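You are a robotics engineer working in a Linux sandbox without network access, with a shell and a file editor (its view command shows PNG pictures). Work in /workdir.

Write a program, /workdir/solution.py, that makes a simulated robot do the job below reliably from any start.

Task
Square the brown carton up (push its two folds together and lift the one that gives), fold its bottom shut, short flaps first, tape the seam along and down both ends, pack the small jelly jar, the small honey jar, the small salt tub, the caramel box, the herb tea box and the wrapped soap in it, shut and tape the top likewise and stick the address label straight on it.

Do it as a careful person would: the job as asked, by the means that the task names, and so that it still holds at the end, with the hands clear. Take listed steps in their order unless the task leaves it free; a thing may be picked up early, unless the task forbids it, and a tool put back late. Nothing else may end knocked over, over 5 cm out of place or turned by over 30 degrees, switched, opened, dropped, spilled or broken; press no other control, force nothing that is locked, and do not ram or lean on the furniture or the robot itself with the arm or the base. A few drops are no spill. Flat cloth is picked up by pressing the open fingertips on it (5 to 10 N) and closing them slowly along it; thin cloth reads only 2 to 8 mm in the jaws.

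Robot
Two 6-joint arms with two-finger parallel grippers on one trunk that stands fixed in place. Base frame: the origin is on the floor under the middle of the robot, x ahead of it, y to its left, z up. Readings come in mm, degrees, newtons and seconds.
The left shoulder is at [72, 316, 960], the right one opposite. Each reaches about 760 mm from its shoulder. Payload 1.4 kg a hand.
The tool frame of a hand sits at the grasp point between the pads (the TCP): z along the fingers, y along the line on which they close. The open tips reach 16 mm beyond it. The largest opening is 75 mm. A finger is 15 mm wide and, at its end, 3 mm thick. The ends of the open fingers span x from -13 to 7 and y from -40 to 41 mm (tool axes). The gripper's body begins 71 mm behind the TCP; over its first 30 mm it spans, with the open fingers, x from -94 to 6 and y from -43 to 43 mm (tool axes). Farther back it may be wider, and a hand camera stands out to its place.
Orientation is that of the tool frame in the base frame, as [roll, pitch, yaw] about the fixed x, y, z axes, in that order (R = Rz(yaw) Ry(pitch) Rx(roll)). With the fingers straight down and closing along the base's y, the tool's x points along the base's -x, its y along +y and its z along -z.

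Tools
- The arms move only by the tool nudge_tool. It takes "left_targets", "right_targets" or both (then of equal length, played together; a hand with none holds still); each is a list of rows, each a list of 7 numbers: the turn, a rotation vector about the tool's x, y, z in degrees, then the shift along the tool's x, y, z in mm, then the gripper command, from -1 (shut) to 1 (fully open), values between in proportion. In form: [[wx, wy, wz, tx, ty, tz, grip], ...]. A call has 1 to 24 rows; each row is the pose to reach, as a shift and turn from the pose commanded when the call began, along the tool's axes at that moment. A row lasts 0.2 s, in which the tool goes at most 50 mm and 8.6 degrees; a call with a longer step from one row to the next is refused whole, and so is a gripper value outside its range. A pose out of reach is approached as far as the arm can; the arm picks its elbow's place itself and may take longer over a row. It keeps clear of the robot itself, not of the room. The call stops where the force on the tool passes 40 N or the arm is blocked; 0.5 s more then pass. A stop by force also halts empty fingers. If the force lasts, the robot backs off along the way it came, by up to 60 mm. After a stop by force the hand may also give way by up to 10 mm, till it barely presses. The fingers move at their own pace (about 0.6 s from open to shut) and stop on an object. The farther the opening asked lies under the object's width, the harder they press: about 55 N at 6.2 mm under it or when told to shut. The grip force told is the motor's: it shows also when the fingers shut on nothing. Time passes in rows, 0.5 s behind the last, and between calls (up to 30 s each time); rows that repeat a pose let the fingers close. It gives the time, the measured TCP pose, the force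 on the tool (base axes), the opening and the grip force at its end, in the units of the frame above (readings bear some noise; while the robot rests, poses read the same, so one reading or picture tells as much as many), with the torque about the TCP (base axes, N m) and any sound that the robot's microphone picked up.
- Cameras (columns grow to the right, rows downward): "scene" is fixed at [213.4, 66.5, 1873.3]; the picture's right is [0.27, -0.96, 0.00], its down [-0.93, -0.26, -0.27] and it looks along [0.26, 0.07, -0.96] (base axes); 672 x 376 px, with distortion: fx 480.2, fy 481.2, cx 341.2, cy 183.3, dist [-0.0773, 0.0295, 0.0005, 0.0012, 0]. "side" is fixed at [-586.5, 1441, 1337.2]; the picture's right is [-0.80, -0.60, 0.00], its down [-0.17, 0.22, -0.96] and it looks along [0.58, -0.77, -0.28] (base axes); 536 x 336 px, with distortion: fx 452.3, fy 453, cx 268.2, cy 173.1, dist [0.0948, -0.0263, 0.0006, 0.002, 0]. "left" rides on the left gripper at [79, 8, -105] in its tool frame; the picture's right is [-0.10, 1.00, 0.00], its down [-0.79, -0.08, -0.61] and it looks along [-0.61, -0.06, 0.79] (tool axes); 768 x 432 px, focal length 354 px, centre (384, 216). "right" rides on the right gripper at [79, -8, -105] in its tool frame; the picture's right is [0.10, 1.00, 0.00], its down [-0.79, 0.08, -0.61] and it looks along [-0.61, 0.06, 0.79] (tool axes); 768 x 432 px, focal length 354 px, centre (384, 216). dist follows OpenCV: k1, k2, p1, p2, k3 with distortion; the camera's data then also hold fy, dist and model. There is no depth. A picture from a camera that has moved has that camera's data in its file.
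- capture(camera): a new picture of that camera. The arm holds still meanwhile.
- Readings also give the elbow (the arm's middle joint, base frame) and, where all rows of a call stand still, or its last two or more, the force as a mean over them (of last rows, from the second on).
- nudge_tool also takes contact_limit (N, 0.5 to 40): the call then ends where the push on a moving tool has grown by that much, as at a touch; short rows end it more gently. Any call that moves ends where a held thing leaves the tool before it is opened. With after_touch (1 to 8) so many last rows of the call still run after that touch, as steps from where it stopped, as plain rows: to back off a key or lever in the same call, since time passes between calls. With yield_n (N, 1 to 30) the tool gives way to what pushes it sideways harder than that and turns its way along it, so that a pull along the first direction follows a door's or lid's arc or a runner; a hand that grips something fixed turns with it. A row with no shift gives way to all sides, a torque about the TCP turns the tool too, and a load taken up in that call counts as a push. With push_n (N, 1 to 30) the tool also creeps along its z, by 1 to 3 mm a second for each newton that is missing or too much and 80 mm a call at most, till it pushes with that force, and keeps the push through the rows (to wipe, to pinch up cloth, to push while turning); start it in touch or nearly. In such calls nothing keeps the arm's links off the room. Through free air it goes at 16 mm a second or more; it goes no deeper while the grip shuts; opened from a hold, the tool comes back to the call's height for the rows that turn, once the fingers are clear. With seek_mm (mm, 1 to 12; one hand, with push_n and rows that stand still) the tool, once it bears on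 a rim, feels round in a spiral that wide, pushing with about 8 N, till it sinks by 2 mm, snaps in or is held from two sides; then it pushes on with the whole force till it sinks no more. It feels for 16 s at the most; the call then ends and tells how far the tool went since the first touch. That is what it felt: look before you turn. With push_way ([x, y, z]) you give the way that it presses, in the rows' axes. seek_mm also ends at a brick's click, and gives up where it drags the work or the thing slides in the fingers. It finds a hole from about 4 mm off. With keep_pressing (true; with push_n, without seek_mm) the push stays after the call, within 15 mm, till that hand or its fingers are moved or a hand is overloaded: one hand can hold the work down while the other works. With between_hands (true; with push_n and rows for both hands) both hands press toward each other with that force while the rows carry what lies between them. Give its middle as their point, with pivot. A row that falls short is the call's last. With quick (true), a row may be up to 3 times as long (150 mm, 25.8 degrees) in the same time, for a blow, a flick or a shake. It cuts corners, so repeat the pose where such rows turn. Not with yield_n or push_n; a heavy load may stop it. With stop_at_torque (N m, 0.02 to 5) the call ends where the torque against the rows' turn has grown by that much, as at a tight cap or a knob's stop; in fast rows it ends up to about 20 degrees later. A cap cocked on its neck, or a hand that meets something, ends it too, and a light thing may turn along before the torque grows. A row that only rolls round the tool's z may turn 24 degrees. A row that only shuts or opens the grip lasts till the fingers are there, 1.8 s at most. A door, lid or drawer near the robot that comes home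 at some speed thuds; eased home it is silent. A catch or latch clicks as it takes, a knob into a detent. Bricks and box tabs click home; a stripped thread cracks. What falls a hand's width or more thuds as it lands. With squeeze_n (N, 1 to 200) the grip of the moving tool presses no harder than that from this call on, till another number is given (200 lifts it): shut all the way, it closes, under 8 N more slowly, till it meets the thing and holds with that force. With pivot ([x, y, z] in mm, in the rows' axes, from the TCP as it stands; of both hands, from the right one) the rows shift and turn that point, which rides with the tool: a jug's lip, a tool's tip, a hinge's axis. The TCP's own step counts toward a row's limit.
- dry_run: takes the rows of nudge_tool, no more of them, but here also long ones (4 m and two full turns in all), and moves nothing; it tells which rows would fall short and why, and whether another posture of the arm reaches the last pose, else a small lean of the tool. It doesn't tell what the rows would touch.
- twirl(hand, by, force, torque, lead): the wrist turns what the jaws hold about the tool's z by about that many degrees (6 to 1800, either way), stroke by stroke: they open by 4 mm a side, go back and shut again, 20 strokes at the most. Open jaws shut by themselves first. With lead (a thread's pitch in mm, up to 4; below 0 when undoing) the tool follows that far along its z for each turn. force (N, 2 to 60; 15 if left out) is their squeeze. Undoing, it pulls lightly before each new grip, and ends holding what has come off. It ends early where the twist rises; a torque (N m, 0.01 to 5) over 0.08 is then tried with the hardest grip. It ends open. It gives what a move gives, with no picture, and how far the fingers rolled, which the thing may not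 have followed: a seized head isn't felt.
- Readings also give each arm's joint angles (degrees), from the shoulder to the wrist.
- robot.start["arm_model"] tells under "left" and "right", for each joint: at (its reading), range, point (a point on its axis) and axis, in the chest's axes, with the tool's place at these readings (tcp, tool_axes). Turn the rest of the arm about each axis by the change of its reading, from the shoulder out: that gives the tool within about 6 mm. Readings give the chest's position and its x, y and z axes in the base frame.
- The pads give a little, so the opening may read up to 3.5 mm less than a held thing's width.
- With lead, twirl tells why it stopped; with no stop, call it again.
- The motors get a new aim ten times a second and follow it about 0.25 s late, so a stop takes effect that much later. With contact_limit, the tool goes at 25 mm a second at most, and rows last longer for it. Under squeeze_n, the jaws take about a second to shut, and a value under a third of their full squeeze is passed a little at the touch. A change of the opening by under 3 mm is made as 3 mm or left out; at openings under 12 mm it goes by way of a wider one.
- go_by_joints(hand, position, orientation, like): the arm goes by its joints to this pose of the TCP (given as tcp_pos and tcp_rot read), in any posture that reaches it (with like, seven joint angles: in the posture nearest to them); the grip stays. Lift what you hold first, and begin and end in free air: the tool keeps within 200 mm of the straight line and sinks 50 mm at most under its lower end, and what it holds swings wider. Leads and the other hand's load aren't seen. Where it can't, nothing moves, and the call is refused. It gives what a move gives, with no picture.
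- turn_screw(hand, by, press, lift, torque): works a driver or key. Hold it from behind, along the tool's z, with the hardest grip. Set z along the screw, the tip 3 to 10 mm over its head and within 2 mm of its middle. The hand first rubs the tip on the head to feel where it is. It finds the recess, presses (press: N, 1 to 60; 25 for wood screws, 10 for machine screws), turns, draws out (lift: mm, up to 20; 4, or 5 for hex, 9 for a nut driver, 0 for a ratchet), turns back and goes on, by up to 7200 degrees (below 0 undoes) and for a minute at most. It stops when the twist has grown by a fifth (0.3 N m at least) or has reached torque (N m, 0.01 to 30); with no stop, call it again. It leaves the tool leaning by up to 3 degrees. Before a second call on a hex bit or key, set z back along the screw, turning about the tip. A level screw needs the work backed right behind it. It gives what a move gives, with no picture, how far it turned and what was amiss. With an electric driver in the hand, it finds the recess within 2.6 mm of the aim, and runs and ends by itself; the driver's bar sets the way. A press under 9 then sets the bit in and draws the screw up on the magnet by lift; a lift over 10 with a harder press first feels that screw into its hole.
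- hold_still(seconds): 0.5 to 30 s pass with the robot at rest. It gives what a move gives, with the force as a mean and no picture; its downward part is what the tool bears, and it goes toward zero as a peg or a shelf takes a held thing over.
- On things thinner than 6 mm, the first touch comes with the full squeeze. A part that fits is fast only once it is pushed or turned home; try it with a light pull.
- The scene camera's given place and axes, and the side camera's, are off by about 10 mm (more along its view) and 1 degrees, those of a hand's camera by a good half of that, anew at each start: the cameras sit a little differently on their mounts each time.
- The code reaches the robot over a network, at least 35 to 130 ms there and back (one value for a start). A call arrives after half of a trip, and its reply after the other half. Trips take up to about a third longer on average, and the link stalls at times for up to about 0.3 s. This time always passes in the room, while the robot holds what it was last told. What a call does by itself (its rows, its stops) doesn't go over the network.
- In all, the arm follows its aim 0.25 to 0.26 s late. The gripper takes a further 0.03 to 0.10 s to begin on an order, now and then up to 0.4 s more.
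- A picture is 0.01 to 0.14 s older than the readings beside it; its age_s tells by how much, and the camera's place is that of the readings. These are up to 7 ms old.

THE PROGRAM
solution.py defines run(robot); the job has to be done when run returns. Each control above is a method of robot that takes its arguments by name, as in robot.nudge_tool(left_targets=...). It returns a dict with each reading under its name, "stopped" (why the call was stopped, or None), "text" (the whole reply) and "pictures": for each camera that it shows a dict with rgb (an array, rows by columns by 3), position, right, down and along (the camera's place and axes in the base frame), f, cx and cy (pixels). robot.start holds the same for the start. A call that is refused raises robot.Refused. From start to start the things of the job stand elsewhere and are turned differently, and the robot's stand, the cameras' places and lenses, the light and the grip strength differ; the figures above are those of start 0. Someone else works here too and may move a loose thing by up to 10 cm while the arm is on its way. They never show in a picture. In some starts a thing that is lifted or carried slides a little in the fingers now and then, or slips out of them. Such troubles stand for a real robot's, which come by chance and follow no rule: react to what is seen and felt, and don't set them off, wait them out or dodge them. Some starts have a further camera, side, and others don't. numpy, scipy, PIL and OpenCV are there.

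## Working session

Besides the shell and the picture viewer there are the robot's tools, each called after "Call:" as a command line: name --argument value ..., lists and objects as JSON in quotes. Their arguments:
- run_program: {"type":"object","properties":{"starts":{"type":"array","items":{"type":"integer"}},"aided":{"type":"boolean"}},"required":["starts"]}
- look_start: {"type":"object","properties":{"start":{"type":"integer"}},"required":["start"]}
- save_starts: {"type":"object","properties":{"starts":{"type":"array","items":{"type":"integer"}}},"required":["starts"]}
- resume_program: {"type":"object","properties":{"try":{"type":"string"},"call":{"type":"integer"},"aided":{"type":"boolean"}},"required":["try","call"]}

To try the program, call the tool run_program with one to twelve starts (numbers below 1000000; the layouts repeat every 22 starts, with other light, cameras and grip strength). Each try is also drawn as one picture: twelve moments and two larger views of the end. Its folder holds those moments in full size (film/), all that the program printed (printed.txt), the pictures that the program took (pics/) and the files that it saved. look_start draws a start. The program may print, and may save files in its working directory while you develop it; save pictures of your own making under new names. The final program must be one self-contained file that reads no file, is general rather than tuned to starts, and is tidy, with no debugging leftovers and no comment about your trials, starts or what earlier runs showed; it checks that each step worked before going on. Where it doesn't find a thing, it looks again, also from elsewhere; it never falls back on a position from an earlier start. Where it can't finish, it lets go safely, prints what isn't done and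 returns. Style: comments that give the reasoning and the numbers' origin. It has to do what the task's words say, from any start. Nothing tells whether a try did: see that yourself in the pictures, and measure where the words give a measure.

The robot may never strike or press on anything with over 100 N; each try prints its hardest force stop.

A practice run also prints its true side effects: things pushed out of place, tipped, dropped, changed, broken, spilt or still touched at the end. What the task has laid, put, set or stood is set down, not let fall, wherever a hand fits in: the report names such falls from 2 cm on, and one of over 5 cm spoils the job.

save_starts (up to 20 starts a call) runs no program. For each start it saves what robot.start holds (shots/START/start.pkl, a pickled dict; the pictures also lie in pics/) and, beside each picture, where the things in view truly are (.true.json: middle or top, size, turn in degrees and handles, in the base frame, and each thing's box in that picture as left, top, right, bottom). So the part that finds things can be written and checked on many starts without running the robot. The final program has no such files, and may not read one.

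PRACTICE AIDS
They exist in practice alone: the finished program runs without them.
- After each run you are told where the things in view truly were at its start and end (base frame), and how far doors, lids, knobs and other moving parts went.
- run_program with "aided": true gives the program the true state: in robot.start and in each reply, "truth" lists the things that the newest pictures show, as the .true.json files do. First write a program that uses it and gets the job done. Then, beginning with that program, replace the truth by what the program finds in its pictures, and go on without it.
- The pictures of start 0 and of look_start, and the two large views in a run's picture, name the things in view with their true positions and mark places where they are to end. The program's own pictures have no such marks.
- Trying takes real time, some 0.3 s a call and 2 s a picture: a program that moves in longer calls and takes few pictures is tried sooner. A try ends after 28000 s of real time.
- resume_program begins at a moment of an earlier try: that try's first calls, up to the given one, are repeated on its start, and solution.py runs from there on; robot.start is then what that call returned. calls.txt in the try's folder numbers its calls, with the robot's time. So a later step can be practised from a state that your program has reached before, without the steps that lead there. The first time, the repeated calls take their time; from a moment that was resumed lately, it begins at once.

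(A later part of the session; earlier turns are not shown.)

```bash
cd /workdir && cat src/a_geom.py && cat src/z_run.py
```

```text
import re
from contextlib import suppress

import cv2
import numpy as np
from scipy.spatial import ConvexHull
from scipy.spatial.transform import Rotation

# =====================================================================================
# Geometry. Lengths are in mm, angles in degrees, forces in N, all in the base frame.
# =====================================================================================
X, Y, Z = np.eye(3)
LEVEL = np.array([1.0, 1.0, 0.0])
TABLE = 720.0  # height of the packing table


class Failed(Exception):
    """A step could not be done or did not take."""


def V(*a):
    return np.array(a, float)


def norm(v):
    return np.linalg.norm(v, axis=-1)


def unit(v):
    return np.asarray(v, float) / norm(v)[..., None]


def cosd(a):
    return np.cos(np.radians(a))


def sind(a):
    return np.sin(np.radians(a))


def wrap(a, period=360):
    return (a + period / 2) % period - period / 2


def heading(v):
    return np.degrees(np.arctan2(v[..., 1], v[..., 0]))


def toward(az):
    return np.stack([cosd(az), sind(az), 0 * np.asarray(az, float)], -1)


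def rv(x):
    return Rotation.from_rotvec(np.radians(x)).as_matrix()


def rot(axis, deg):
    return rv(unit(axis) * deg)


def rotvec(R):
    return np.degrees(Rotation.from_matrix(R).as_rotvec())


def frame(z, y):
    """Tool axes with the fingers along z, closing as nearly along y as can be."""
    z = unit(z)
    y = unit(y - z * (y @ z))
    return np.c_[np.cross(y, z), y, z]


def climb(starts, steps, merit):
    """The best x, with its merit, that these steps lead to from any start, one or two at a time. merit rates rows of x."""
    moves = np.r_[np.zeros((1, len(steps))), np.diag(steps), -np.diag(steps)]
    moves, tops = np.unique((moves[:, None] + moves).reshape(-1, len(steps)), axis=0), []
    for x in starts:
        best = -np.inf
        while (merits := merit(x + moves)).max() > best + 0.01:
            x, best = x + moves[merits.argmax()], merits.max()
        tops.append((x, best))
    return max(tops, key=lambda top: top[1])


def tool(fwd=0, side=0, spin=0, yaw=0):
    """Fingers down, spun about themselves, then tips leant left, then ahead, then all yawed."""
    return rot(Z, yaw) @ rot(Y, -fwd) @ rot(X, side) @ rot(Z, spin) @ frame(-Z, Y)


def leaning(tilt, az, camera):
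    """Fingers `tilt` off the vertical with their tips toward heading az, the camera toward the other heading."""
    z = toward(az) * sind(tilt) - Z * cosd(tilt)
    return frame(z, np.cross(z, toward(camera) + Z * (toward(camera) @ z) / cosd(tilt)))


def block(middle, half, axes=np.eye(3)):
    return np.asarray(middle, float), np.asarray(half, float), axes


def block_distance(points, box):
    d = abs((points - box[0]) @ box[2]) - box[1]
    return norm(np.maximum(d, 0)) + np.minimum(d.max(-1), 0)


def distance(points, blocks):
    return np.min([block_distance(points, box) for box in blocks], 0)


def corners(box):
    signs = np.array([(i, j, k) for i in (-1, 1) for j in (-1, 1) for k in (-1, 1)])
    return box[0] + (signs * box[1]) @ box[2].T


def drum(middle, radius, z0, z1):
    ring = toward(np.arange(0, 360, 18)) * radius + middle * LEVEL
    return np.r_[ring + Z * z0, ring + Z * z1]


# =====================================================================================
# The arms. Link lengths and joint ranges are those of robot.start["arm_model"].
# `side` is -1 for the left arm and +1 for the right one, which is its mirror image.
# =====================================================================================
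SHOULDER, UPPER, FORE, WRIST, FORE_BEND = 20.0, 264.0, 252.2, 74.0, 13.77
TCP = V(44, 0, 166.3)  # from the wrist's centre, in tool axes
Q_LO, Q_HI = V(-148, -88, 2, -88, 2, -118), V(173, 118, 175, 88, 178, 118)
TIP = V(-3, 0, 16)  # the end of the shut fingers


def base(side):
    return V(60, -300 * side, 960)


def forward(side, q):
    """TCP, tool axes and the skeleton for joint angles q[..., 6]."""
    u = toward(side * q[..., 0])
    n = np.cross(Z, u)

    def ray(elevation):
        return cosd(elevation)[..., None] * u + sind(elevation)[..., None] * Z

    e = 90 - q[..., 1]
    S = base(side) + SHOULDER * u
    E = S + UPPER * ray(e)
    P = E + FORE * ray(e - q[..., 2] + FORE_BEND)
    d = ray(e - q[..., 2] - q[..., 3])
    W = P + WRIST * d
    x5 = np.cross(n, d)
    a5, a6 = side * (q[..., 4:5] - 90), side * q[..., 5:6]
    y5, z = n * cosd(a5) + d * sind(a5), d * cosd(a5) - n * sind(a5)
    R = np.stack([x5 * cosd(a6) + y5 * sind(a6), y5 * cosd(a6) - x5 * sind(a6), z], -1)
    return W + R @ TCP, R, (S, E, P, W, n, x5)


def inverse(side, p, R):
    """Joint angles (elbow up) and their margin to the nearest limit, below 0 if out of reach."""
    def dot(a, b):
        return (a * b).sum(-1)

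    w = p - R @ TCP - base(side)
    az = heading(w)
    u = toward(az)
    n, z = np.cross(Z, u), R[..., 2]
    e = np.degrees(np.arctan2(z[..., 2], dot(z, u)))
    e = np.where(e > 90, e - 360, e)
    d = cosd(e)[..., None] * u + sind(e)[..., None] * Z
    x5 = np.cross(n, d)
    a5 = np.degrees(np.arctan2(-dot(n, z), dot(d, z)))
    a6 = np.degrees(np.arctan2(-dot(x5, R[..., 1]), dot(x5, R[..., 0])))
    r, h = dot(w, u) - SHOULDER - WRIST * cosd(e), w[..., 2] - WRIST * sind(e)
    span = np.hypot(r, h)
    bend = np.degrees(np.arccos(np.clip((span ** 2 - UPPER ** 2 - FORE ** 2) / (2 * UPPER * FORE), -1, 1)))
    e1 = np.degrees(np.arctan2(h, r) + np.arctan2(FORE * sind(bend), UPPER + FORE * cosd(bend)))
    q = np.stack([side * az, 90 - e1, bend + FORE_BEND, wrap(e1 - bend - FORE_BEND - e),
                  90 + side * a5, side * a6], -1)
    # A nearly straight elbow may flip over, so the last 20 degrees count as out of reach.
    elbow = bend - 20 - np.maximum(0, span - UPPER - FORE)
    return q, np.minimum(np.minimum(q - Q_LO, Q_HI - q).min(-1), elbow)


def joint_axes(side, q):
    p, R, (S, E, P, W, n, x5) = forward(side, q)
    return np.array([side * Z, n, n, n, side * x5, side * R[:, 2]]), np.array([base(side), S, E, P, W, W]), p, R


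def lever(side, q, point):
    """Joint torques (N m) per newton at a point given in tool axes: 6 x 3."""
    axes, origins, p, R = joint_axes(side, q)
    return np.cross(axes, (p + R @ point - origins) / 1000)


def own_weight(side, q):
    """Joint torques from the links' weight. The masses are rough: only the pattern matters."""
    axes, o, _, R = joint_axes(side, q)
    torque = np.zeros(6)
    for kg, middle, k in ((1.2, (o[1] + o[2]) / 2, 2), (1.0, (o[2] + o[3]) / 2, 3),
                          (0.5, (o[3] + o[4]) / 2, 4), (0.8, o[4] + R @ V(10, 0, 60), 6)):
        torque[:k] += np.cross(axes[:k], (middle - o[:k]) / 1000) @ (-9.81 * kg * Z)
    return torque


FINGER_ENDS = [0, 1, 2, 9, 10, 11]  # the balls of hand_balls that are meant to touch things
HAND_BALLS = 26


def hand_balls(side, gap):
    """Balls (x, y, z, radius) that cover the fingers, their flared roots, the body and the camera."""
    g, balls = gap / 2, []
    for k in (1, -1):
        balls += [(-3, k * (g + 2), 10, 5), (-5, k * (g + 4), -3, 8), (-8, k * (g + 7), -20, 12),
                  (-25, k * (g + 8), -35, 13), (-8, k * (g + 12), -47, 15), (-42, k * (g + 12), -54, 15),
                  (-76, k * (g + 12), -56, 15), (-14, k * 25, -72, 20), (-74, k * 25, -72, 20)]
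    balls += [(-44, 0, -100, 32), (-44, 0, -135, 32), (-44, 0, -166, 34),
              (82, -8 * side, -108, 20), (-5, 0, -137, 8), (11, 0, -135, 8), (28, 0, -132, 8), (45, 0, -128, 8)]
    return np.array(balls, float)


def arm_balls(side, q, gap, held=None):
    """Middles and radii of balls that cover the hand, the links and what the hand holds."""
    p, R, (S, E, P, W, _, x5) = forward(side, q)
    own = hand_balls(side, gap) if held is None else np.r_[hand_balls(side, gap), held]
    links = [W - 70 * x5, (W + P) / 2 - 30 * x5] + [P + (E - P) * t for t in (0, .2, .4, .6, .8, 1)] \
        + [E + (S - E) * t for t in (.2, .4, .6)]
    middles = np.concatenate([p[..., None, :] + np.einsum('...ij,kj->...ki', R, own[:, :3]),
                              np.stack(links, -2)], -2)
    return middles, np.r_[own[:, 3], 40, 38, 38, 36, 36, 36, 42, 52, 42, 36, 36]


# =====================================================================================
# The job
# =====================================================================================
def shut_bottom(bot):
    stand_on_flaps(bot)
    fold(bot)


def shut_top(bot):
    slide(bot, bot.places['folding top'] - 4 * Z)
    fold(bot)


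STEPS = (('finding the things', lambda bot: survey(bot, look_round(bot))),
         ('squaring the carton up', square_up),
         ('folding its bottom shut', shut_bottom),
         ('taping the bottom', lambda bot: seal(bot, bot.places['bottom'])),
         ('turning the carton over', turn_over),
         ('packing it', pack),
         ('folding its top shut', shut_top),
         ('taping the top', lambda bot: seal(bot, bot.places['top'])),
         ('sticking the label on', stick_label),
         ('putting the tape gun back', return_gun))


def let_go_of_all(bot):
    """Ends all pushes, sets down what the hands hold, and draws them off whatever they touch."""
    bot.move_both(*[(*arm.pose(), None, 0 * X) for arm in bot.arms], rows=4)
    for arm in bot.arms:
        if arm.held is not None and arm.load:
            if bot.gun not in bot.things and arm is bot.right:
                put_gun(bot)
            else:
                put_aside(bot, arm, packing_zone(bot))
        else:
            bot.move(arm, grip=max(arm.grip, opening(30)))
            back = arm.aim[0] - arm.aim[1][:, 2] * 60
            bot.move(arm, back, arm.reaching(arm.aim[1], back), step=20)


def attempt(bot, step):
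    """Runs a step, and tells what kept it from being done."""
    try:
        step(bot)
    except (Failed, bot.robot.Refused) as trouble:
        return str(trouble)


def run(robot):
    bot = Bot(robot)
    for i, (_, step) in enumerate(STEPS):
        if trouble := attempt(bot, step):
            print(f'Stopped: {trouble}. Not done: ' + ', '.join(name for name, _ in STEPS[i:]) + '.')
            attempt(bot, let_go_of_all)
            attempt(bot, return_gun)
            break
    attempt(bot, rest)
```

```bash
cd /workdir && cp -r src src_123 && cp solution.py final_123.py
```

```text
(no output)
```

Call:
run_program --starts '[132,133,134,135,136,137,138,139,140,142,143,144]' --aided false

```text
start 132: the program ran to its end; ended at 1127 s after 822 calls; force stops 0; side effects: none; picture: runs/123_start132/film.png
truly, at the start (base frame, mm): brown carton middle [485.0, 175.0, 722.0], turned -90.0 degrees; small jelly jar middle [340.0, 425.0, 751.0], turned -107.0 degrees; brown carton inside top [440.0, 175.0, 798.0], turned -90.0 degrees; small honey jar middle [504.0, 555.0, 751.0], turned -140.0 degrees; small salt tub middle [410.0, 564.0, 750.0], turned 30.0 degrees; caramel box middle [331.0, -255.0, 750.0], turned 83.0 degrees; herb tea box middle [400.0, -237.0, 752.0], turned -87.0 degrees; wrapped soap middle [400.0, -404.0, 737.0], turned -46.0 degrees; address label middle [555.0, 435.0, 795.0], turned -90.0 degrees; brown carton left bottom flap middle [400.0, 210.0, 728.0], turned to 0.0 degrees (shut 90.0, open 0.0); brown carton front bottom flap middle [396.0, 175.0, 722.0], turned to 0.0 degrees (shut 90.0, open 0.0); brown carton left wall middle [485.0, 210.0, 728.0], turned to 2.0 degrees (shut 90.0, open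 0.0); red tape gun middle [599.0, -241.0, 749.0], turned 45.0 degrees; brown carton back bottom flap middle [396.0, 25.0, 731.0], turned to 0.0 degrees (shut 90.0, open 0.0); brown carton left top flap middle [570.0, 210.0, 728.0], turned to 0.0 degrees (shut 90.0, open 0.0); brown carton right bottom flap middle [400.0, -10.0, 724.0], turned to -0.0 degrees (shut 90.0, open 0.0)
truly, at the end (base frame, mm): brown carton middle [450.0, -104.0, 772.0], turned 149.0 degrees; small jelly jar middle [574.0, -38.0, 758.0], turned 120.0 degrees; brown carton inside top [489.0, -38.0, 728.0], turned 149.0 degrees; small honey jar middle [460.0, 31.0, 758.0], turned -39.0 degrees; small salt tub middle [514.0, 0.0, 753.0], turned -74.0 degrees; caramel box middle [415.0, -38.0, 757.0], turned 150.0 degrees; herb tea box middle [525.0, -115.0, 759.0], turned -31.0 degrees; wrapped soap middle [476.0, -62.0, 740.0], turned -31.0 degrees; address label middle [507.0, -7.0, 825.0], turned -119.0 degrees; brown carton front top flap middle [469.0, -71.0, 823.0], turned to 90.3 degrees (shut 90.0, open 0.0); brown carton right wall middle [391.0, 20.0, 772.0], turned to 88.7 degrees (shut 90.0, open 0.0); brown carton right top flap middle [424.0, 1.0, 819.0], turned to 90.0 degrees (shut 90.0, open 0.0); label feeder middle [581.0, 435.0, 757.0], turned -90.0 degrees; brown carton left top flap middle [550.0, -75.0, 819.0], turned to 90.0 degrees (shut 90.0, open 0.0); brown carton front bottom flap middle [469.0, -71.0, 722.0], turned to 90.0 degrees (shut 90.0, open 0.0)
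truly, parts that move: brown carton left bottom flap turns from 90 (shut) to 0 (open) degrees: 0 at the start, -4.6 to 104 on the way, 89.7 at the end; brown carton front bottom flap turns from 90 (shut) to 0 (open) degrees: 0 at the start, -1.5 to 90.3 on the way, 90 at the end; brown carton left wall turns from 90 (shut) to 0 (open) degrees: 2 at the start, 2 to 135 on the way, 88.7 at the end; brown carton back bottom flap turns from 90 (shut) to 0 (open) degrees: 0 at the start, -1.6 to 90.3 on the way, 90 at the end; brown carton left top flap turns from 90 (shut) to 0 (open) degrees: 0 at the start, 0 to 105.6 on the way, 90 at the end; brown carton right bottom flap turns from 90 (shut) to 0 (open) degrees: -0 at the start, -0 to 110.6 on the way, 89.7 at the end; brown carton right wall turns from 90 (shut) to 0 (open) degrees: 2 at the start, 2 to 135 on the way, 88.7 at the end; brown carton back wall turns from 90 (shut) to 0 (open) degrees: 178 at the start, 45 to 178 on the way, 91.3 at the end

start 133: the program ran to its end; ended at 1009 s after 777 calls; force stops 0; side effects: none; picture: runs/123_start133/film.png
truly, at the start (base frame, mm): brown carton middle [539.0, -40.0, 722.0], turned -100.0 degrees; small jelly jar middle [438.0, 242.0, 751.0], turned -137.0 degrees; brown carton inside top [495.0, -32.0, 798.0], turned -100.0 degrees; small honey jar middle [545.0, 364.0, 751.0], turned -42.0 degrees; small salt tub middle [525.0, 496.0, 750.0], turned 70.0 degrees; caramel box middle [377.0, -52.0, 750.0], turned -107.0 degrees; herb tea box middle [419.0, -373.0, 752.0], turned -89.0 degrees; wrapped soap middle [419.0, -461.0, 737.0], turned -116.0 degrees; address label middle [659.0, 353.0, 795.0], turned -99.0 degrees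; brown carton back bottom flap middle [427.0, -173.0, 731.0], turned to 0.0 degrees (shut 90.0, open 0.0); brown carton back wall middle [514.0, -188.0, 731.0], turned to 178.0 degrees (shut 90.0, open 0.0); brown carton front bottom flap middle [452.0, -25.0, 722.0], turned to 0.0 degrees (shut 90.0, open 0.0); brown carton left bottom flap middle [461.0, 9.0, 728.0], turned to 0.0 degrees (shut 90.0, open 0.0); brown carton left wall middle [545.0, -5.0, 728.0], turned to 2.0 degrees (shut 90.0, open 0.0); brown carton back top flap middle [602.0, -203.0, 731.0], turned to 0.0 degrees (shut 90.0, open 0.0); brown carton front top flap middle [627.0, -55.0, 722.0], turned to 0.0 degrees (shut 90.0, open 0.0)
truly, at the end (base frame, mm): brown carton middle [457.0, -117.0, 772.0], turned 146.0 degrees; small jelly jar middle [581.0, -65.0, 758.0], turned 99.0 degrees; brown carton inside top [501.0, -54.0, 728.0], turned 146.0 degrees; small honey jar middle [467.0, 13.0, 758.0], turned -120.0 degrees; small salt tub middle [527.0, -18.0, 753.0], turned 6.0 degrees; caramel box middle [417.0, -50.0, 757.0], turned 55.0 degrees; herb tea box middle [533.0, -125.0, 759.0], turned -36.0 degrees; wrapped soap middle [484.0, -73.0, 740.0], turned 145.0 degrees; address label middle [528.0, -26.0, 825.0], turned -124.0 degrees; brown carton front top flap middle [479.0, -86.0, 823.0], turned to 90.3 degrees (shut 90.0, open 0.0); brown carton right top flap middle [439.0, -11.0, 819.0], turned to 90.0 degrees (shut 90.0, open 0.0); brown carton right wall middle [407.0, 10.0, 772.0], turned to 88.7 degrees (shut 90.0, open 0.0); brown carton left top flap middle [560.0, -95.0, 819.0], turned to 90.0 degrees (shut 90.0, open 0.0); brown carton front bottom flap middle [479.0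, -86.0, 722.0], turned to 90.0 degrees (shut 90.0, open 0.0); brown carton back top flap middle [520.0, -20.0, 823.0], turned to 90.3 degrees (shut 90.0, open 0.0)
truly, parts that move: brown carton back bottom flap turns from 90 (shut) to 0 (open) degrees: 0 at the start, -1.4 to 90.3 on the way, 90 at the end; brown carton back wall turns from 90 (shut) to 0 (open) degrees: 178 at the start, 45 to 178 on the way, 91.3 at the end; brown carton front bottom flap turns from 90 (shut) to 0 (open) degrees: 0 at the start, 0 to 90.3 on the way, 90 at the end; brown carton left bottom flap turns from 90 (shut) to 0 (open) degrees: 0 at the start, -3.5 to 111.6 on the way, 89.7 at the end; brown carton left wall turns from 90 (shut) to 0 (open) degrees: 2 at the start, 2 to 135 on the way, 88.7 at the end; brown carton back top flap turns from 90 (shut) to 0 (open) degrees: 0 at the start, -2.3 to 90.3 on the way, 90.3 at the end; brown carton front top flap turns from 90 (shut) to 0 (open) degrees: 0 at the start, -1.9 to 90.3 on the way, 90.3 at the end; brown carton right bottom flap turns from 90 (shut) to 0 (open) degrees: -0 at the start, -0 to 114.3 on the way, 89.7 at the end

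start 134: the program ran to its end; ended at 1088 s after 782 calls; force stops 0; side effects: none; picture: runs/123_start134/film.png
truly, at the start (base frame, mm): brown carton middle [505.0, 40.0, 722.0], turned -76.0 degrees; small jelly jar middle [498.0, 254.0, 751.0], turned -110.0 degrees; brown carton inside top [462.0, 29.0, 798.0], turned -76.0 degrees; small honey jar middle [543.0, 456.0, 751.0], turned -111.0 degrees; small salt tub middle [417.0, 254.0, 750.0], turned -90.0 degrees; caramel box middle [398.0, -213.0, 750.0], turned 176.0 degrees; herb tea box middle [437.0, -357.0, 752.0], turned 25.0 degrees; wrapped soap middle [412.0, -453.0, 737.0], turned -157.0 degrees; address label middle [698.0, 325.0, 795.0], turned -122.0 degrees; brown carton back bottom flap middle [456.0, -127.0, 731.0], turned to 0.0 degrees (shut 90.0, open 0.0); brown carton front bottom flap middle [419.0, 18.0, 722.0], turned to 0.0 degrees (shut 90.0, open 0.0); brown carton left bottom flap middle [414.0, 53.0, 728.0], turned to 0.0 degrees (shut 90.0, open 0.0); brown carton back wall middle [542.0, -105.0, 731.0], turned to 178.0 degrees (shut 90.0, open 0.0); brown carton left wall middle [496.0, 74.0, 728.0], turned to 2.0 degrees (shut 90.0, open 0.0); brown carton back top flap middle [628.0, -83.0, 731.0], turned to 0.0 degrees (shut 90.0, open 0.0); brown carton front top flap middle [591.0, 63.0, 722.0], turned to 0.0 degrees (shut 90.0, open 0.0)
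truly, at the end (base frame, mm): brown carton middle [463.0, -115.0, 772.0], turned 146.0 degrees; small jelly jar middle [591.0, -61.0, 758.0], turned -139.0 degrees; brown carton inside top [505.0, -51.0, 728.0], turned 146.0 degrees; small honey jar middle [476.0, 26.0, 758.0], turned 150.0 degrees; small salt tub middle [536.0, -14.0, 753.0], turned 170.0 degrees; caramel box middle [428.0, -53.0, 757.0], turned -35.0 degrees; herb tea box middle [535.0, -116.0, 759.0], turned 54.0 degrees; wrapped soap middle [492.0, -73.0, 740.0], turned 147.0 degrees; address label middle [525.0, -23.0, 825.0], turned -123.0 degrees; brown carton front top flap middle [484.0, -83.0, 823.0], turned to 90.3 degrees (shut 90.0, open 0.0); brown carton right top flap middle [443.0, -9.0, 819.0], turned to 90.0 degrees (shut 90.0, open 0.0); brown carton right wall middle [411.0, 12.0, 772.0], turned to 88.6 degrees (shut 90.0, open 0.0); brown carton left top flap middle [565.0, -92.0, 819.0], turned to 90.0 degrees (shut 90.0, open 0.0); brown carton front bottom flap middle [484.0, -83.0, 722.0], turned to 90.0 degrees (shut 90.0, open 0.0)
truly, parts that move: brown carton back bottom flap turns from 90 (shut) to 0 (open) degrees: 0 at the start, -1.4 to 90.3 on the way, 90 at the end; brown carton front bottom flap turns from 90 (shut) to 0 (open) degrees: 0 at the start, -0.5 to 90.3 on the way, 90 at the end; brown carton left bottom flap turns from 90 (shut) to 0 (open) degrees: 0 at the start, -4.1 to 125.2 on the way, 89.7 at the end; brown carton back wall turns from 90 (shut) to 0 (open) degrees: 178 at the start, 45 to 178 on the way, 91.4 at the end; brown carton left wall turns from 90 (shut) to 0 (open) degrees: 2 at the start, 2 to 135 on the way, 88.6 at the end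; brown carton back top flap turns from 90 (shut) to 0 (open) degrees: 0 at the start, -3.2 to 90.3 on the way, 90.3 at the end; brown carton front top flap turns from 90 (shut) to 0 (open) degrees: 0 at the start, -1.8 to 90.3 on the way, 90.3 at the end; brown carton right bottom flap turns from 90 (shut) to 0 (open) degrees: -0 at the start, -0 to 117.2 on the way, 89.7 at the end

start 135: the program ran to its end; ended at 1341 s after 961 calls; force stops 0; side effects: none; picture: runs/123_start135/film.png
truly, at the start (base frame, mm): brown carton middle [364.0, 57.0, 722.0], turned -78.0 degrees; small jelly jar middle [370.0, 397.0, 751.0], turned -86.0 degrees; brown carton inside top [320.0, 47.0, 798.0], turned -78.0 degrees; small honey jar middle [318.0, 269.0, 751.0], turned -157.0 degrees; small salt tub middle [610.0, 220.0, 750.0], turned 178.0 degrees; caramel box middle [320.0, -263.0, 750.0], turned -111.0 degrees; herb tea box middle [301.0, -369.0, 752.0], turned -13.0 degrees; wrapped soap middle [303.0, -492.0, 737.0], turned 139.0 degrees; address label middle [504.0, 385.0, 795.0], turned -78.0 degrees; brown carton left wall middle [356.0, 91.0, 728.0], turned to 2.0 degrees (shut 90.0, open 0.0); brown carton left top flap middle [439.0, 109.0, 728.0], turned to 0.0 degrees (shut 90.0, open 0.0); brown carton left bottom flap middle [273.0, 73.0, 728.0], turned to 0.0 degrees (shut 90.0, open 0.0); brown carton front top flap middle [451.0, 76.0, 722.0], turned to 0.0 degrees (shut 90.0, open 0.0); brown carton back bottom flap middle [309.0, -109.0, 731.0], turned to 0.0 degrees (shut 90.0, open 0.0); brown carton front bottom flap middle [277.0, 38.0, 722.0], turned to 0.0 degrees (shut 90.0, open 0.0); brown carton back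 wall middle [396.0, -90.0, 731.0], turned to 178.0 degrees (shut 90.0, open 0.0)
truly, at the end (base frame, mm): brown carton middle [457.0, -118.0, 772.0], turned 146.0 degrees; small jelly jar middle [576.0, -55.0, 758.0], turned 48.0 degrees; brown carton inside top [500.0, -54.0, 728.0], turned 146.0 degrees; small honey jar middle [469.0, 21.0, 758.0], turned -170.0 degrees; small salt tub middle [524.0, -19.0, 753.0], turned 41.0 degrees; caramel box middle [424.0, -49.0, 757.0], turned -120.0 degrees; herb tea box middle [531.0, -119.0, 759.0], turned 53.0 degrees; wrapped soap middle [483.0, -76.0, 740.0], turned 147.0 degrees; address label middle [519.0, -27.0, 825.0], turned -125.0 degrees; brown carton front top flap middle [479.0, -86.0, 823.0], turned to 90.3 degrees (shut 90.0, open 0.0); label feeder middle [529.0, 391.0, 757.0], turned -78.0 degrees; red tape gun middle [540.0, -332.0, 749.0], turned 52.0 degrees; brown carton right top flap middle [438.0, -12.0, 819.0], turned to 90.0 degrees (shut 90.0, open 0.0); brown carton right wall middle [406.0, 9.0, 772.0], turned to 88.6 degrees (shut 90.0, open 0.0); brown carton left top flap middle [559.0, -95.0, 819.0], turned to 90.0 degrees (shut 90.0, open 0.0); brown carton front bottom flap middle [479.0, -86.0, 722.0], turned to 90.0 degrees (shut 90.0, open 0.0)
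truly, parts that move: brown carton left wall turns from 90 (shut) to 0 (open) degrees: 2 at the start, 2 to 135 on the way, 88.6 at the end; brown carton left top flap turns from 90 (shut) to 0 (open) degrees: 0 at the start, 0 to 103.7 on the way, 90 at the end; brown carton left bottom flap turns from 90 (shut) to 0 (open) degrees: 0 at the start, -4.1 to 99.3 on the way, 89.7 at the end; brown carton front top flap turns from 90 (shut) to 0 (open) degrees: 0 at the start, -2 to 90.3 on the way, 90.3 at the end; brown carton back bottom flap turns from 90 (shut) to 0 (open) degrees: 0 at the start, -1.3 to 90.3 on the way, 90 at the end; brown carton front bottom flap turns from 90 (shut) to 0 (open) degrees: 0 at the start, -1.4 to 90.3 on the way, 90 at the end; brown carton back wall turns from 90 (shut) to 0 (open) degrees: 178 at the start, 45 to 178 on the way, 91.4 at the end; brown carton right bottom flap turns from 90 (shut) to 0 (open) degrees: -0 at the start, -0 to 120.6 on the way, 89.7 at the end

start 136: the program ran to its end; ended at 1097 s after 827 calls; force stops 0; side effects: none; picture: runs/123_start136/film.png
truly, at the start (base frame, mm): brown carton middle [474.0, 34.0, 722.0], turned -113.0 degrees; small jelly jar middle [358.0, 284.0, 751.0], turned -172.0 degrees; brown carton inside top [433.0, 52.0, 798.0], turned -113.0 degrees; small honey jar middle [567.0, 372.0, 751.0], turned -87.0 degrees; small salt tub middle [332.0, 403.0, 750.0], turned 77.0 degrees; caramel box middle [315.0, -237.0, 750.0], turned -46.0 degrees; herb tea box middle [315.0, -417.0, 752.0], turned 110.0 degrees; wrapped soap middle [310.0, -554.0, 737.0], turned -158.0 degrees; address label middle [563.0, 261.0, 795.0], turned -111.0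 degrees; brown carton right bottom flap middle [323.0, -103.0, 724.0], turned to -0.0 degrees (shut 90.0, open 0.0); brown carton back bottom flap middle [333.0, -69.0, 731.0], turned to 0.0 degrees (shut 90.0, open 0.0); brown carton back wall middle [415.0, -104.0, 731.0], turned to 178.0 degrees (shut 90.0, open 0.0); brown carton back top flap middle [496.0, -139.0, 731.0], turned to 0.0 degrees (shut 90.0, open 0.0); brown carton front bottom flap middle [392.0, 69.0, 722.0], turned to 0.0 degrees (shut 90.0, open 0.0); brown carton left bottom flap middle [409.0, 100.0, 728.0], turned to 0.0 degrees (shut 90.0, open 0.0); brown carton left wall middle [487.0, 66.0, 728.0], turned to 2.0 degrees (shut 90.0, open 0.0)
truly, at the end (base frame, mm): brown carton middle [463.0, -111.0, 772.0], turned 150.0 degrees; small jelly jar middle [592.0, -50.0, 758.0], turned 57.0 degrees; brown carton inside top [501.0, -45.0, 728.0], turned 150.0 degrees; small honey jar middle [461.0, 30.0, 758.0], turned 140.0 degrees; small salt tub middle [526.0, -3.0, 753.0], turned -57.0 degrees; caramel box middle [421.0, -46.0, 757.0], turned -24.0 degrees; herb tea box middle [538.0, -116.0, 759.0], turned 150.0 degrees; wrapped soap middle [487.0, -67.0, 740.0], turned 150.0 degrees; address label middle [519.0, -13.0, 825.0], turned -119.0 degrees; brown carton front top flap middle [482.0, -78.0, 823.0], turned to 90.3 degrees (shut 90.0, open 0.0); red tape gun middle [554.0, -413.0, 749.0], turned 47.0 degrees; brown carton right top flap middle [437.0, -6.0, 819.0], turned to 90.0 degrees (shut 90.0, open 0.0); brown carton right wall middle [403.0, 12.0, 772.0], turned to 88.6 degrees (shut 90.0, open 0.0); label feeder middle [588.0, 252.0, 757.0], turned -111.0 degrees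; brown carton front bottom flap middle [482.0, -78.0, 722.0], turned to 90.0 degrees (shut 90.0, open 0.0); brown carton left top flap middle [563.0, -82.0, 819.0], turned to 90.0 degrees (shut 90.0, open 0.0)
truly, parts that move: brown carton right bottom flap turns from 90 (shut) to 0 (open) degrees: -0 at the start, -0 to 121.6 on the way, 89.7 at the end; brown carton back bottom flap turns from 90 (shut) to 0 (open) degrees: 0 at the start, -1.2 to 90.3 on the way, 90 at the end; brown carton back wall turns from 90 (shut) to 0 (open) degrees: 178 at the start, 45 to 178 on the way, 91.4 at the end; brown carton back top flap turns from 90 (shut) to 0 (open) degrees: 0 at the start, -2.2 to 90.3 on the way, 90.3 at the end; brown carton front bottom flap turns from 90 (shut) to 0 (open) degrees: 0 at the start, 0 to 90.3 on the way, 90 at the end; brown carton left bottom flap turns from 90 (shut) to 0 (open) degrees: 0 at the start, -3.2 to 110.6 on the way, 89.7 at the end; brown carton left wall turns from 90 (shut) to 0 (open) degrees: 2 at the start, 2 to 135 on the way, 88.6 at the end; brown carton right wall turns from 90 (shut) to 0 (open) degrees: 2 at the start, 2 to 135 on the way, 88.6 at the end

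start 137: the program ran to its end; ended at 1262 s after 933 calls; force stops 1, the hardest at 40 N; side effects: none; picture: runs/123_start137/film.png
truly, at the start (base frame, mm): brown carton middle [375.0, 41.0, 722.0], turned -71.0 degrees; small jelly jar middle [425.0, 487.0, 751.0], turned -49.0 degrees; brown carton inside top [333.0, 26.0, 798.0], turned -71.0 degrees; small honey jar middle [332.0, 524.0, 751.0], turned 158.0 degrees; small salt tub middle [342.0, 341.0, 750.0], turned 165.0 degrees; caramel box middle [320.0, -279.0, 750.0], turned 98.0 degrees; herb tea box middle [358.0, -371.0, 752.0], turned -66.0 degrees; wrapped soap middle [341.0, -502.0, 737.0], turned -157.0 degrees; address label middle [467.0, 282.0, 795.0], turned -115.0 degrees; brown carton back bottom flap middle [340.0, -130.0, 731.0], turned to 0.0 degrees (shut 90.0, open 0.0); brown carton front bottom flap middle [291.0, 12.0, 722.0], turned to 0.0 degrees (shut 90.0, open 0.0); brown carton left bottom flap middle [283.0, 46.0, 728.0], turned to 0.0 degrees (shut 90.0, open 0.0); label feeder middle [491.0, 270.0, 757.0], turned -115.0 degrees; brown carton back wall middle [424.0, -101.0, 731.0], turned to 178.0 degrees (shut 90.0, open 0.0); brown carton left wall middle [364.0, 74.0, 728.0], turned to 2.0 degrees (shut 90.0, open 0.0); brown carton left top flap middle [444.0, 102.0, 728.0], turned to 0.0 degrees (shut 90.0, open 0.0)
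truly, at the end (base frame, mm): brown carton middle [444.0, -206.0, 772.0], turned 144.0 degrees; small jelly jar middle [573.0, -153.0, 758.0], turned 170.0 degrees; brown carton inside top [489.0, -144.0, 728.0], turned 144.0 degrees; small honey jar middle [458.0, -69.0, 758.0], turned 50.0 degrees; small salt tub middle [509.0, -106.0, 753.0], turned 19.0 degrees; caramel box middle [411.0, -131.0, 757.0], turned 145.0 degrees; herb tea box middle [517.0, -206.0, 759.0], turned -37.0 degrees; wrapped soap middle [469.0, -167.0, 740.0], turned 144.0 degrees; address label middle [503.0, -114.0, 825.0], turned -125.0 degrees; brown carton front top flap middle [466.0, -175.0, 823.0], turned to 90.3 degrees (shut 90.0, open 0.0); brown carton right top flap middle [428.0, -99.0, 819.0], turned to 90.0 degrees (shut 90.0, open 0.0); label feeder middle [491.0, 271.0, 757.0], turned -115.0 degrees; brown carton right wall middle [397.0, -77.0, 772.0], turned to 88.7 degrees (shut 90.0, open 0.0); brown carton left top flap middle [547.0, -186.0, 819.0], turned to 90.0 degrees (shut 90.0, open 0.0); brown carton front bottom flap middle [466.0, -175.0, 722.0], turned to 90.0 degrees (shut 90.0, open 0.0); brown carton back top flap middle [509.0, -110.0, 823.0], turned to 90.3 degrees (shut 90.0, open 0.0)
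truly, parts that move: brown carton back bottom flap turns from 90 (shut) to 0 (open) degrees: 0 at the start, -1.4 to 90.3 on the way, 90 at the end; brown carton front bottom flap turns from 90 (shut) to 0 (open) degrees: 0 at the start, 0 to 90.3 on the way, 90 at the end; brown carton left bottom flap turns from 90 (shut) to 0 (open) degrees: 0 at the start, -4 to 123.5 on the way, 89.7 at the end; brown carton back wall turns from 90 (shut) to 0 (open) degrees: 178 at the start, 45 to 178 on the way, 91.3 at the end; brown carton left wall turns from 90 (shut) to 0 (open) degrees: 2 at the start, 2 to 135 on the way, 88.7 at the end; brown carton left top flap turns from 90 (shut) to 0 (open) degrees: 0 at the start, 0 to 107.5 on the way, 90 at the end; brown carton right bottom flap turns from 90 (shut) to 0 (open) degrees: -0 at the start, -0 to 125.4 on the way, 89.7 at the end; brown carton back top flap turns from 90 (shut) to 0 (open) degrees: 0 at the start, -1.5 to 90.3 on the way, 90.3 at the end

start 138: the program ran to its end; ended at 1100 s after 799 calls; force stops 0; side effects: none; picture: runs/123_start138/film.png
truly, at the start (base frame, mm): brown carton middle [421.0, 178.0, 722.0], turned -93.0 degrees; small jelly jar middle [363.0, 373.0, 751.0], turned -87.0 degrees; brown carton inside top [377.0, 181.0, 798.0], turned -93.0 degrees; small honey jar middle [444.0, 340.0, 751.0], turned -15.0 degrees; small salt tub middle [410.0, 467.0, 750.0], turned 110.0 degrees; caramel box middle [422.0, -165.0, 750.0], turned 171.0 degrees; herb tea box middle [364.0, -297.0, 752.0], turned -58.0 degrees; wrapped soap middle [390.0, -438.0, 737.0], turned 161.0 degrees; address label middle [622.0, 353.0, 795.0], turned -63.0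 degrees; brown carton back bottom flap middle [325.0, 33.0, 731.0], turned to 0.0 degrees (shut 90.0, open 0.0); brown carton left bottom flap middle [338.0, 218.0, 728.0], turned to 0.0 degrees (shut 90.0, open 0.0); brown carton back wall middle [414.0, 29.0, 731.0], turned to 178.0 degrees (shut 90.0, open 0.0); brown carton front bottom flap middle [332.0, 183.0, 722.0], turned to 0.0 degrees (shut 90.0, open 0.0); brown carton left wall middle [423.0, 214.0, 728.0], turned to 2.0 degrees (shut 90.0, open 0.0); brown carton left top flap middle [508.0, 209.0, 728.0], turned to 0.0 degrees (shut 90.0, open 0.0); brown carton back top flap middle [502.0, 24.0, 731.0], turned to 0.0 degrees (shut 90.0, open 0.0)
truly, at the end (base frame, mm): brown carton middle [459.0, -116.0, 772.0], turned 146.0 degrees; small jelly jar middle [594.0, -60.0, 758.0], turned 31.0 degrees; brown carton inside top [502.0, -52.0, 728.0], turned 146.0 degrees; small honey jar middle [472.0, 21.0, 758.0], turned -38.0 degrees; small salt tub middle [526.0, -17.0, 753.0], turned -29.0 degrees; caramel box middle [428.0, -49.0, 757.0], turned -124.0 degrees; herb tea box middle [532.0, -124.0, 759.0], turned -35.0 degrees; wrapped soap middle [488.0, -76.0, 740.0], turned 146.0 degrees; address label middle [519.0, -22.0, 825.0], turned -124.0 degrees; brown carton front top flap middle [480.0, -84.0, 823.0], turned to 90.3 degrees (shut 90.0, open 0.0); brown carton right top flap middle [440.0, -10.0, 819.0], turned to 90.0 degrees (shut 90.0, open 0.0); brown carton right wall middle [408.0, 11.0, 772.0], turned to 88.8 degrees (shut 90.0, open 0.0); brown carton left top flap middle [561.0, -93.0, 819.0], turned to 90.0 degrees (shut 90.0, open 0.0); brown carton front bottom flap middle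 [480.0, -84.0, 722.0], turned to 90.0 degrees (shut 90.0, open 0.0); brown carton back top flap middle [521.0, -19.0, 823.0], turned to 90.3 degrees (shut 90.0, open 0.0)
truly, parts that move: brown carton back bottom flap turns from 90 (shut) to 0 (open) degrees: 0 at the start, -1.4 to 90.3 on the way, 90 at the end; brown carton left bottom flap turns from 90 (shut) to 0 (open) degrees: 0 at the start, -4.2 to 114.3 on the way, 89.7 at the end; brown carton back wall turns from 90 (shut) to 0 (open) degrees: 178 at the start, 45 to 178 on the way, 91.2 at the end; brown carton front bottom flap turns from 90 (shut) to 0 (open) degrees: 0 at the start, -0.1 to 90.3 on the way, 90 at the end; brown carton left wall turns from 90 (shut) to 0 (open) degrees: 2 at the start, 2 to 135 on the way, 88.8 at the end; brown carton left top flap turns from 90 (shut) to 0 (open) degrees: 0 at the start, 0 to 104.9 on the way, 90 at the end; brown carton back top flap turns from 90 (shut) to 0 (open) degrees: 0 at the start, -3 to 90.3 on the way, 90.3 at the end; brown carton front top flap turns from 90 (shut) to 0 (open) degrees: 0 at the start, -2.3 to 90.3 on the way, 90.3 at the end

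start 139: the program ran to its end; ended at 1196 s after 910 calls; force stops 0; side effects: none; picture: runs/123_start139/film.png
truly, at the start (base frame, mm): brown carton middle [544.0, 194.0, 722.0], turned -102.0 degrees; small jelly jar middle [590.0, 434.0, 751.0], turned 161.0 degrees; brown carton inside top [500.0, 203.0, 798.0], turned -102.0 degrees; small honey jar middle [643.0, 581.0, 751.0], turned 26.0 degrees; small salt tub middle [486.0, 562.0, 750.0], turned 170.0 degrees; caramel box middle [494.0, -109.0, 750.0], turned 178.0 degrees; herb tea box middle [486.0, -194.0, 752.0], turned -64.0 degrees; wrapped soap middle [491.0, -340.0, 737.0], turned 48.0 degrees; address label middle [747.0, 434.0, 795.0], turned -96.0 degrees; brown carton left bottom flap middle [468.0, 245.0, 728.0], turned to 0.0 degrees (shut 90.0, open 0.0); brown carton front bottom flap middle [457.0, 212.0, 722.0], turned to 0.0 degrees (shut 90.0, open 0.0); brown carton left wall middle [551.0, 228.0, 728.0], turned to 2.0 degrees (shut 90.0, open 0.0); brown carton back bottom flap middle [427.0, 65.0, 731.0], turned to 0.0 degrees (shut 90.0, open 0.0); brown carton right bottom flap middle [423.0, 30.0, 724.0], turned to -0.0 degrees (shut 90.0, open 0.0); brown carton back wall middle [514.0, 47.0, 731.0], turned to 178.0 degrees (shut 90.0, open 0.0); brown carton left top flap middle [634.0, 211.0, 728.0], turned to 0.0 degrees (shut 90.0, open 0.0)
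truly, at the end (base frame, mm): brown carton middle [456.0, -115.0, 772.0], turned 147.0 degrees; small jelly jar middle [579.0, -65.0, 758.0], turned 136.0 degrees; brown carton inside top [498.0, -50.0, 728.0], turned 147.0 degrees; small honey jar middle [470.0, 18.0, 758.0], turned -69.0 degrees; small salt tub middle [536.0, -16.0, 755.0], turned 75.0 degrees; caramel box middle [416.0, -44.0, 757.0], turned -119.0 degrees; herb tea box middle [533.0, -120.0, 759.0], turned -34.0 degrees; wrapped soap middle [475.0, -73.0, 740.0], turned -35.0 degrees; address label middle [515.0, -20.0, 825.0], turned -123.0 degrees; brown carton front top flap middle [477.0, -83.0, 823.0], turned to 90.3 degrees (shut 90.0, open 0.0); brown carton right top flap middle [435.0, -8.0, 819.0], turned to 90.0 degrees (shut 90.0, open 0.0); brown carton right wall middle [403.0, 12.0, 772.0], turned to 88.6 degrees (shut 90.0, open 0.0); brown carton left top flap middle [558.0, -90.0, 819.0], turned to 90.0 degrees (shut 90.0, open 0.0); brown carton front bottom flap middle [477.0, -83.0, 722.0], turned to 90.0 degrees (shut 90.0, open 0.0)
truly, parts that move: brown carton left bottom flap turns from 90 (shut) to 0 (open) degrees: 0 at the start, -3.6 to 115.5 on the way, 89.7 at the end; brown carton front bottom flap turns from 90 (shut) to 0 (open) degrees: 0 at the start, -1.5 to 90.3 on the way, 90 at the end; brown carton left wall turns from 90 (shut) to 0 (open) degrees: 2 at the start, 2 to 135 on the way, 88.6 at the end; brown carton back bottom flap turns from 90 (shut) to 0 (open) degrees: 0 at the start, -1.5 to 90.3 on the way, 90 at the end; brown carton right bottom flap turns from 90 (shut) to 0 (open) degrees: -0 at the start, -0 to 116.9 on the way, 89.7 at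 the end; brown carton back wall turns from 90 (shut) to 0 (open) degrees: 178 at the start, 45 to 178 on the way, 91.4 at the end; brown carton left top flap turns from 90 (shut) to 0 (open) degrees: 0 at the start, 0 to 106.1 on the way, 90 at the end; brown carton right wall turns from 90 (shut) to 0 (open) degrees: 2 at the start, 2 to 135 on the way, 88.6 at the end

start 140: the program ran to its end; ended at 1028 s after 777 calls; force stops 0; side effects: none; picture: runs/123_start140/film.png
truly, at the start (base frame, mm): brown carton middle [429.0, 125.0, 722.0], turned -61.0 degrees; small jelly jar middle [352.0, 292.0, 751.0], turned 175.0 degrees; brown carton inside top [390.0, 104.0, 798.0], turned -61.0 degrees; small honey jar middle [559.0, 305.0, 751.0], turned 135.0 degrees; small salt tub middle [415.0, 390.0, 750.0], turned -33.0 degrees; caramel box middle [382.0, -145.0, 750.0], turned 130.0 degrees; herb tea box middle [357.0, -277.0, 752.0], turned 31.0 degrees; wrapped soap middle [399.0, -442.0, 737.0], turned 177.0 degrees; address label middle [578.0, 424.0, 795.0], turned -72.0 degrees; brown carton front bottom flap middle [352.0, 83.0, 722.0], turned to 0.0 degrees (shut 90.0, open 0.0); brown carton back bottom flap middle [423.0, -49.0, 731.0], turned to 0.0 degrees (shut 90.0, open 0.0); brown carton left bottom flap middle [338.0, 116.0, 728.0], turned to 0.0 degrees (shut 90.0, open 0.0); brown carton left wall middle [413.0, 156.0, 728.0], turned to 2.0 degrees (shut 90.0, open 0.0); brown carton left top flap middle [487.0, 197.0, 728.0], turned to 0.0 degrees (shut 90.0, open 0.0); brown carton back wall middle [501.0, -6.0, 731.0], turned to 178.0 degrees (shut 90.0, open 0.0); brown carton front top flap middle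 [507.0, 168.0, 722.0], turned to 0.0 degrees (shut 90.0, open 0.0)
truly, at the end (base frame, mm): brown carton middle [457.0, -115.0, 772.0], turned 146.0 degrees; small jelly jar middle [585.0, -67.0, 758.0], turned 53.0 degrees; brown carton inside top [501.0, -51.0, 728.0], turned 146.0 degrees; small honey jar middle [467.0, 24.0, 758.0], turned 119.0 degrees; small salt tub middle [530.0, -12.0, 753.0], turned -141.0 degrees; caramel box middle [429.0, -46.0, 757.0], turned 147.0 degrees; herb tea box middle [543.0, -119.0, 759.0], turned 47.0 degrees; wrapped soap middle [490.0, -74.0, 740.0], turned 145.0 degrees; address label middle [518.0, -22.0, 825.0], turned -125.0 degrees; brown carton front top flap middle [479.0, -83.0, 823.0], turned to 90.3 degrees (shut 90.0, open 0.0); brown carton right top flap middle [439.0, -8.0, 819.0], turned to 90.0 degrees (shut 90.0, open 0.0); brown carton right wall middle [407.0, 13.0, 772.0], turned to 88.6 degrees (shut 90.0, open 0.0); brown carton left top flap middle [560.0, -92.0, 819.0], turned to 90.0 degrees (shut 90.0, open 0.0); brown carton front bottom flap middle [479.0, -83.0, 722.0], turned to 90.0 degrees (shut 90.0, open 0.0); red tape gun middle [590.0, -302.0, 749.0], turned 56.0 degrees; label feeder middle [603.0, 432.0, 757.0], turned -72.0 degrees
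truly, parts that move: brown carton front bottom flap turns from 90 (shut) to 0 (open) degrees: 0 at the start, 0 to 90.3 on the way, 90 at the end; brown carton back bottom flap turns from 90 (shut) to 0 (open) degrees: 0 at the start, -0.8 to 90.3 on the way, 90 at the end; brown carton left bottom flap turns from 90 (shut) to 0 (open) degrees: 0 at the start, -5.2 to 107.5 on the way, 89.7 at the end; brown carton left wall turns from 90 (shut) to 0 (open) degrees: 2 at the start, 2 to 135 on the way, 88.6 at the end; brown carton left top flap turns from 90 (shut) to 0 (open) degrees: 0 at the start, 0 to 104.9 on the way, 90 at the end; brown carton back wall turns from 90 (shut) to 0 (open) degrees: 178 at the start, 45 to 178 on the way, 91.4 at the end; brown carton front top flap turns from 90 (shut) to 0 (open) degrees: 0 at the start, -2.3 to 90.3 on the way, 90.3 at the end; brown carton right bottom flap turns from 90 (shut) to 0 (open) degrees: -0 at the start, -0 to 114.6 on the way, 89.7 at the end

start 142: the program ran to its end; ended at 1146 s after 825 calls; force stops 0; side effects: none; picture: runs/123_start142/film.png
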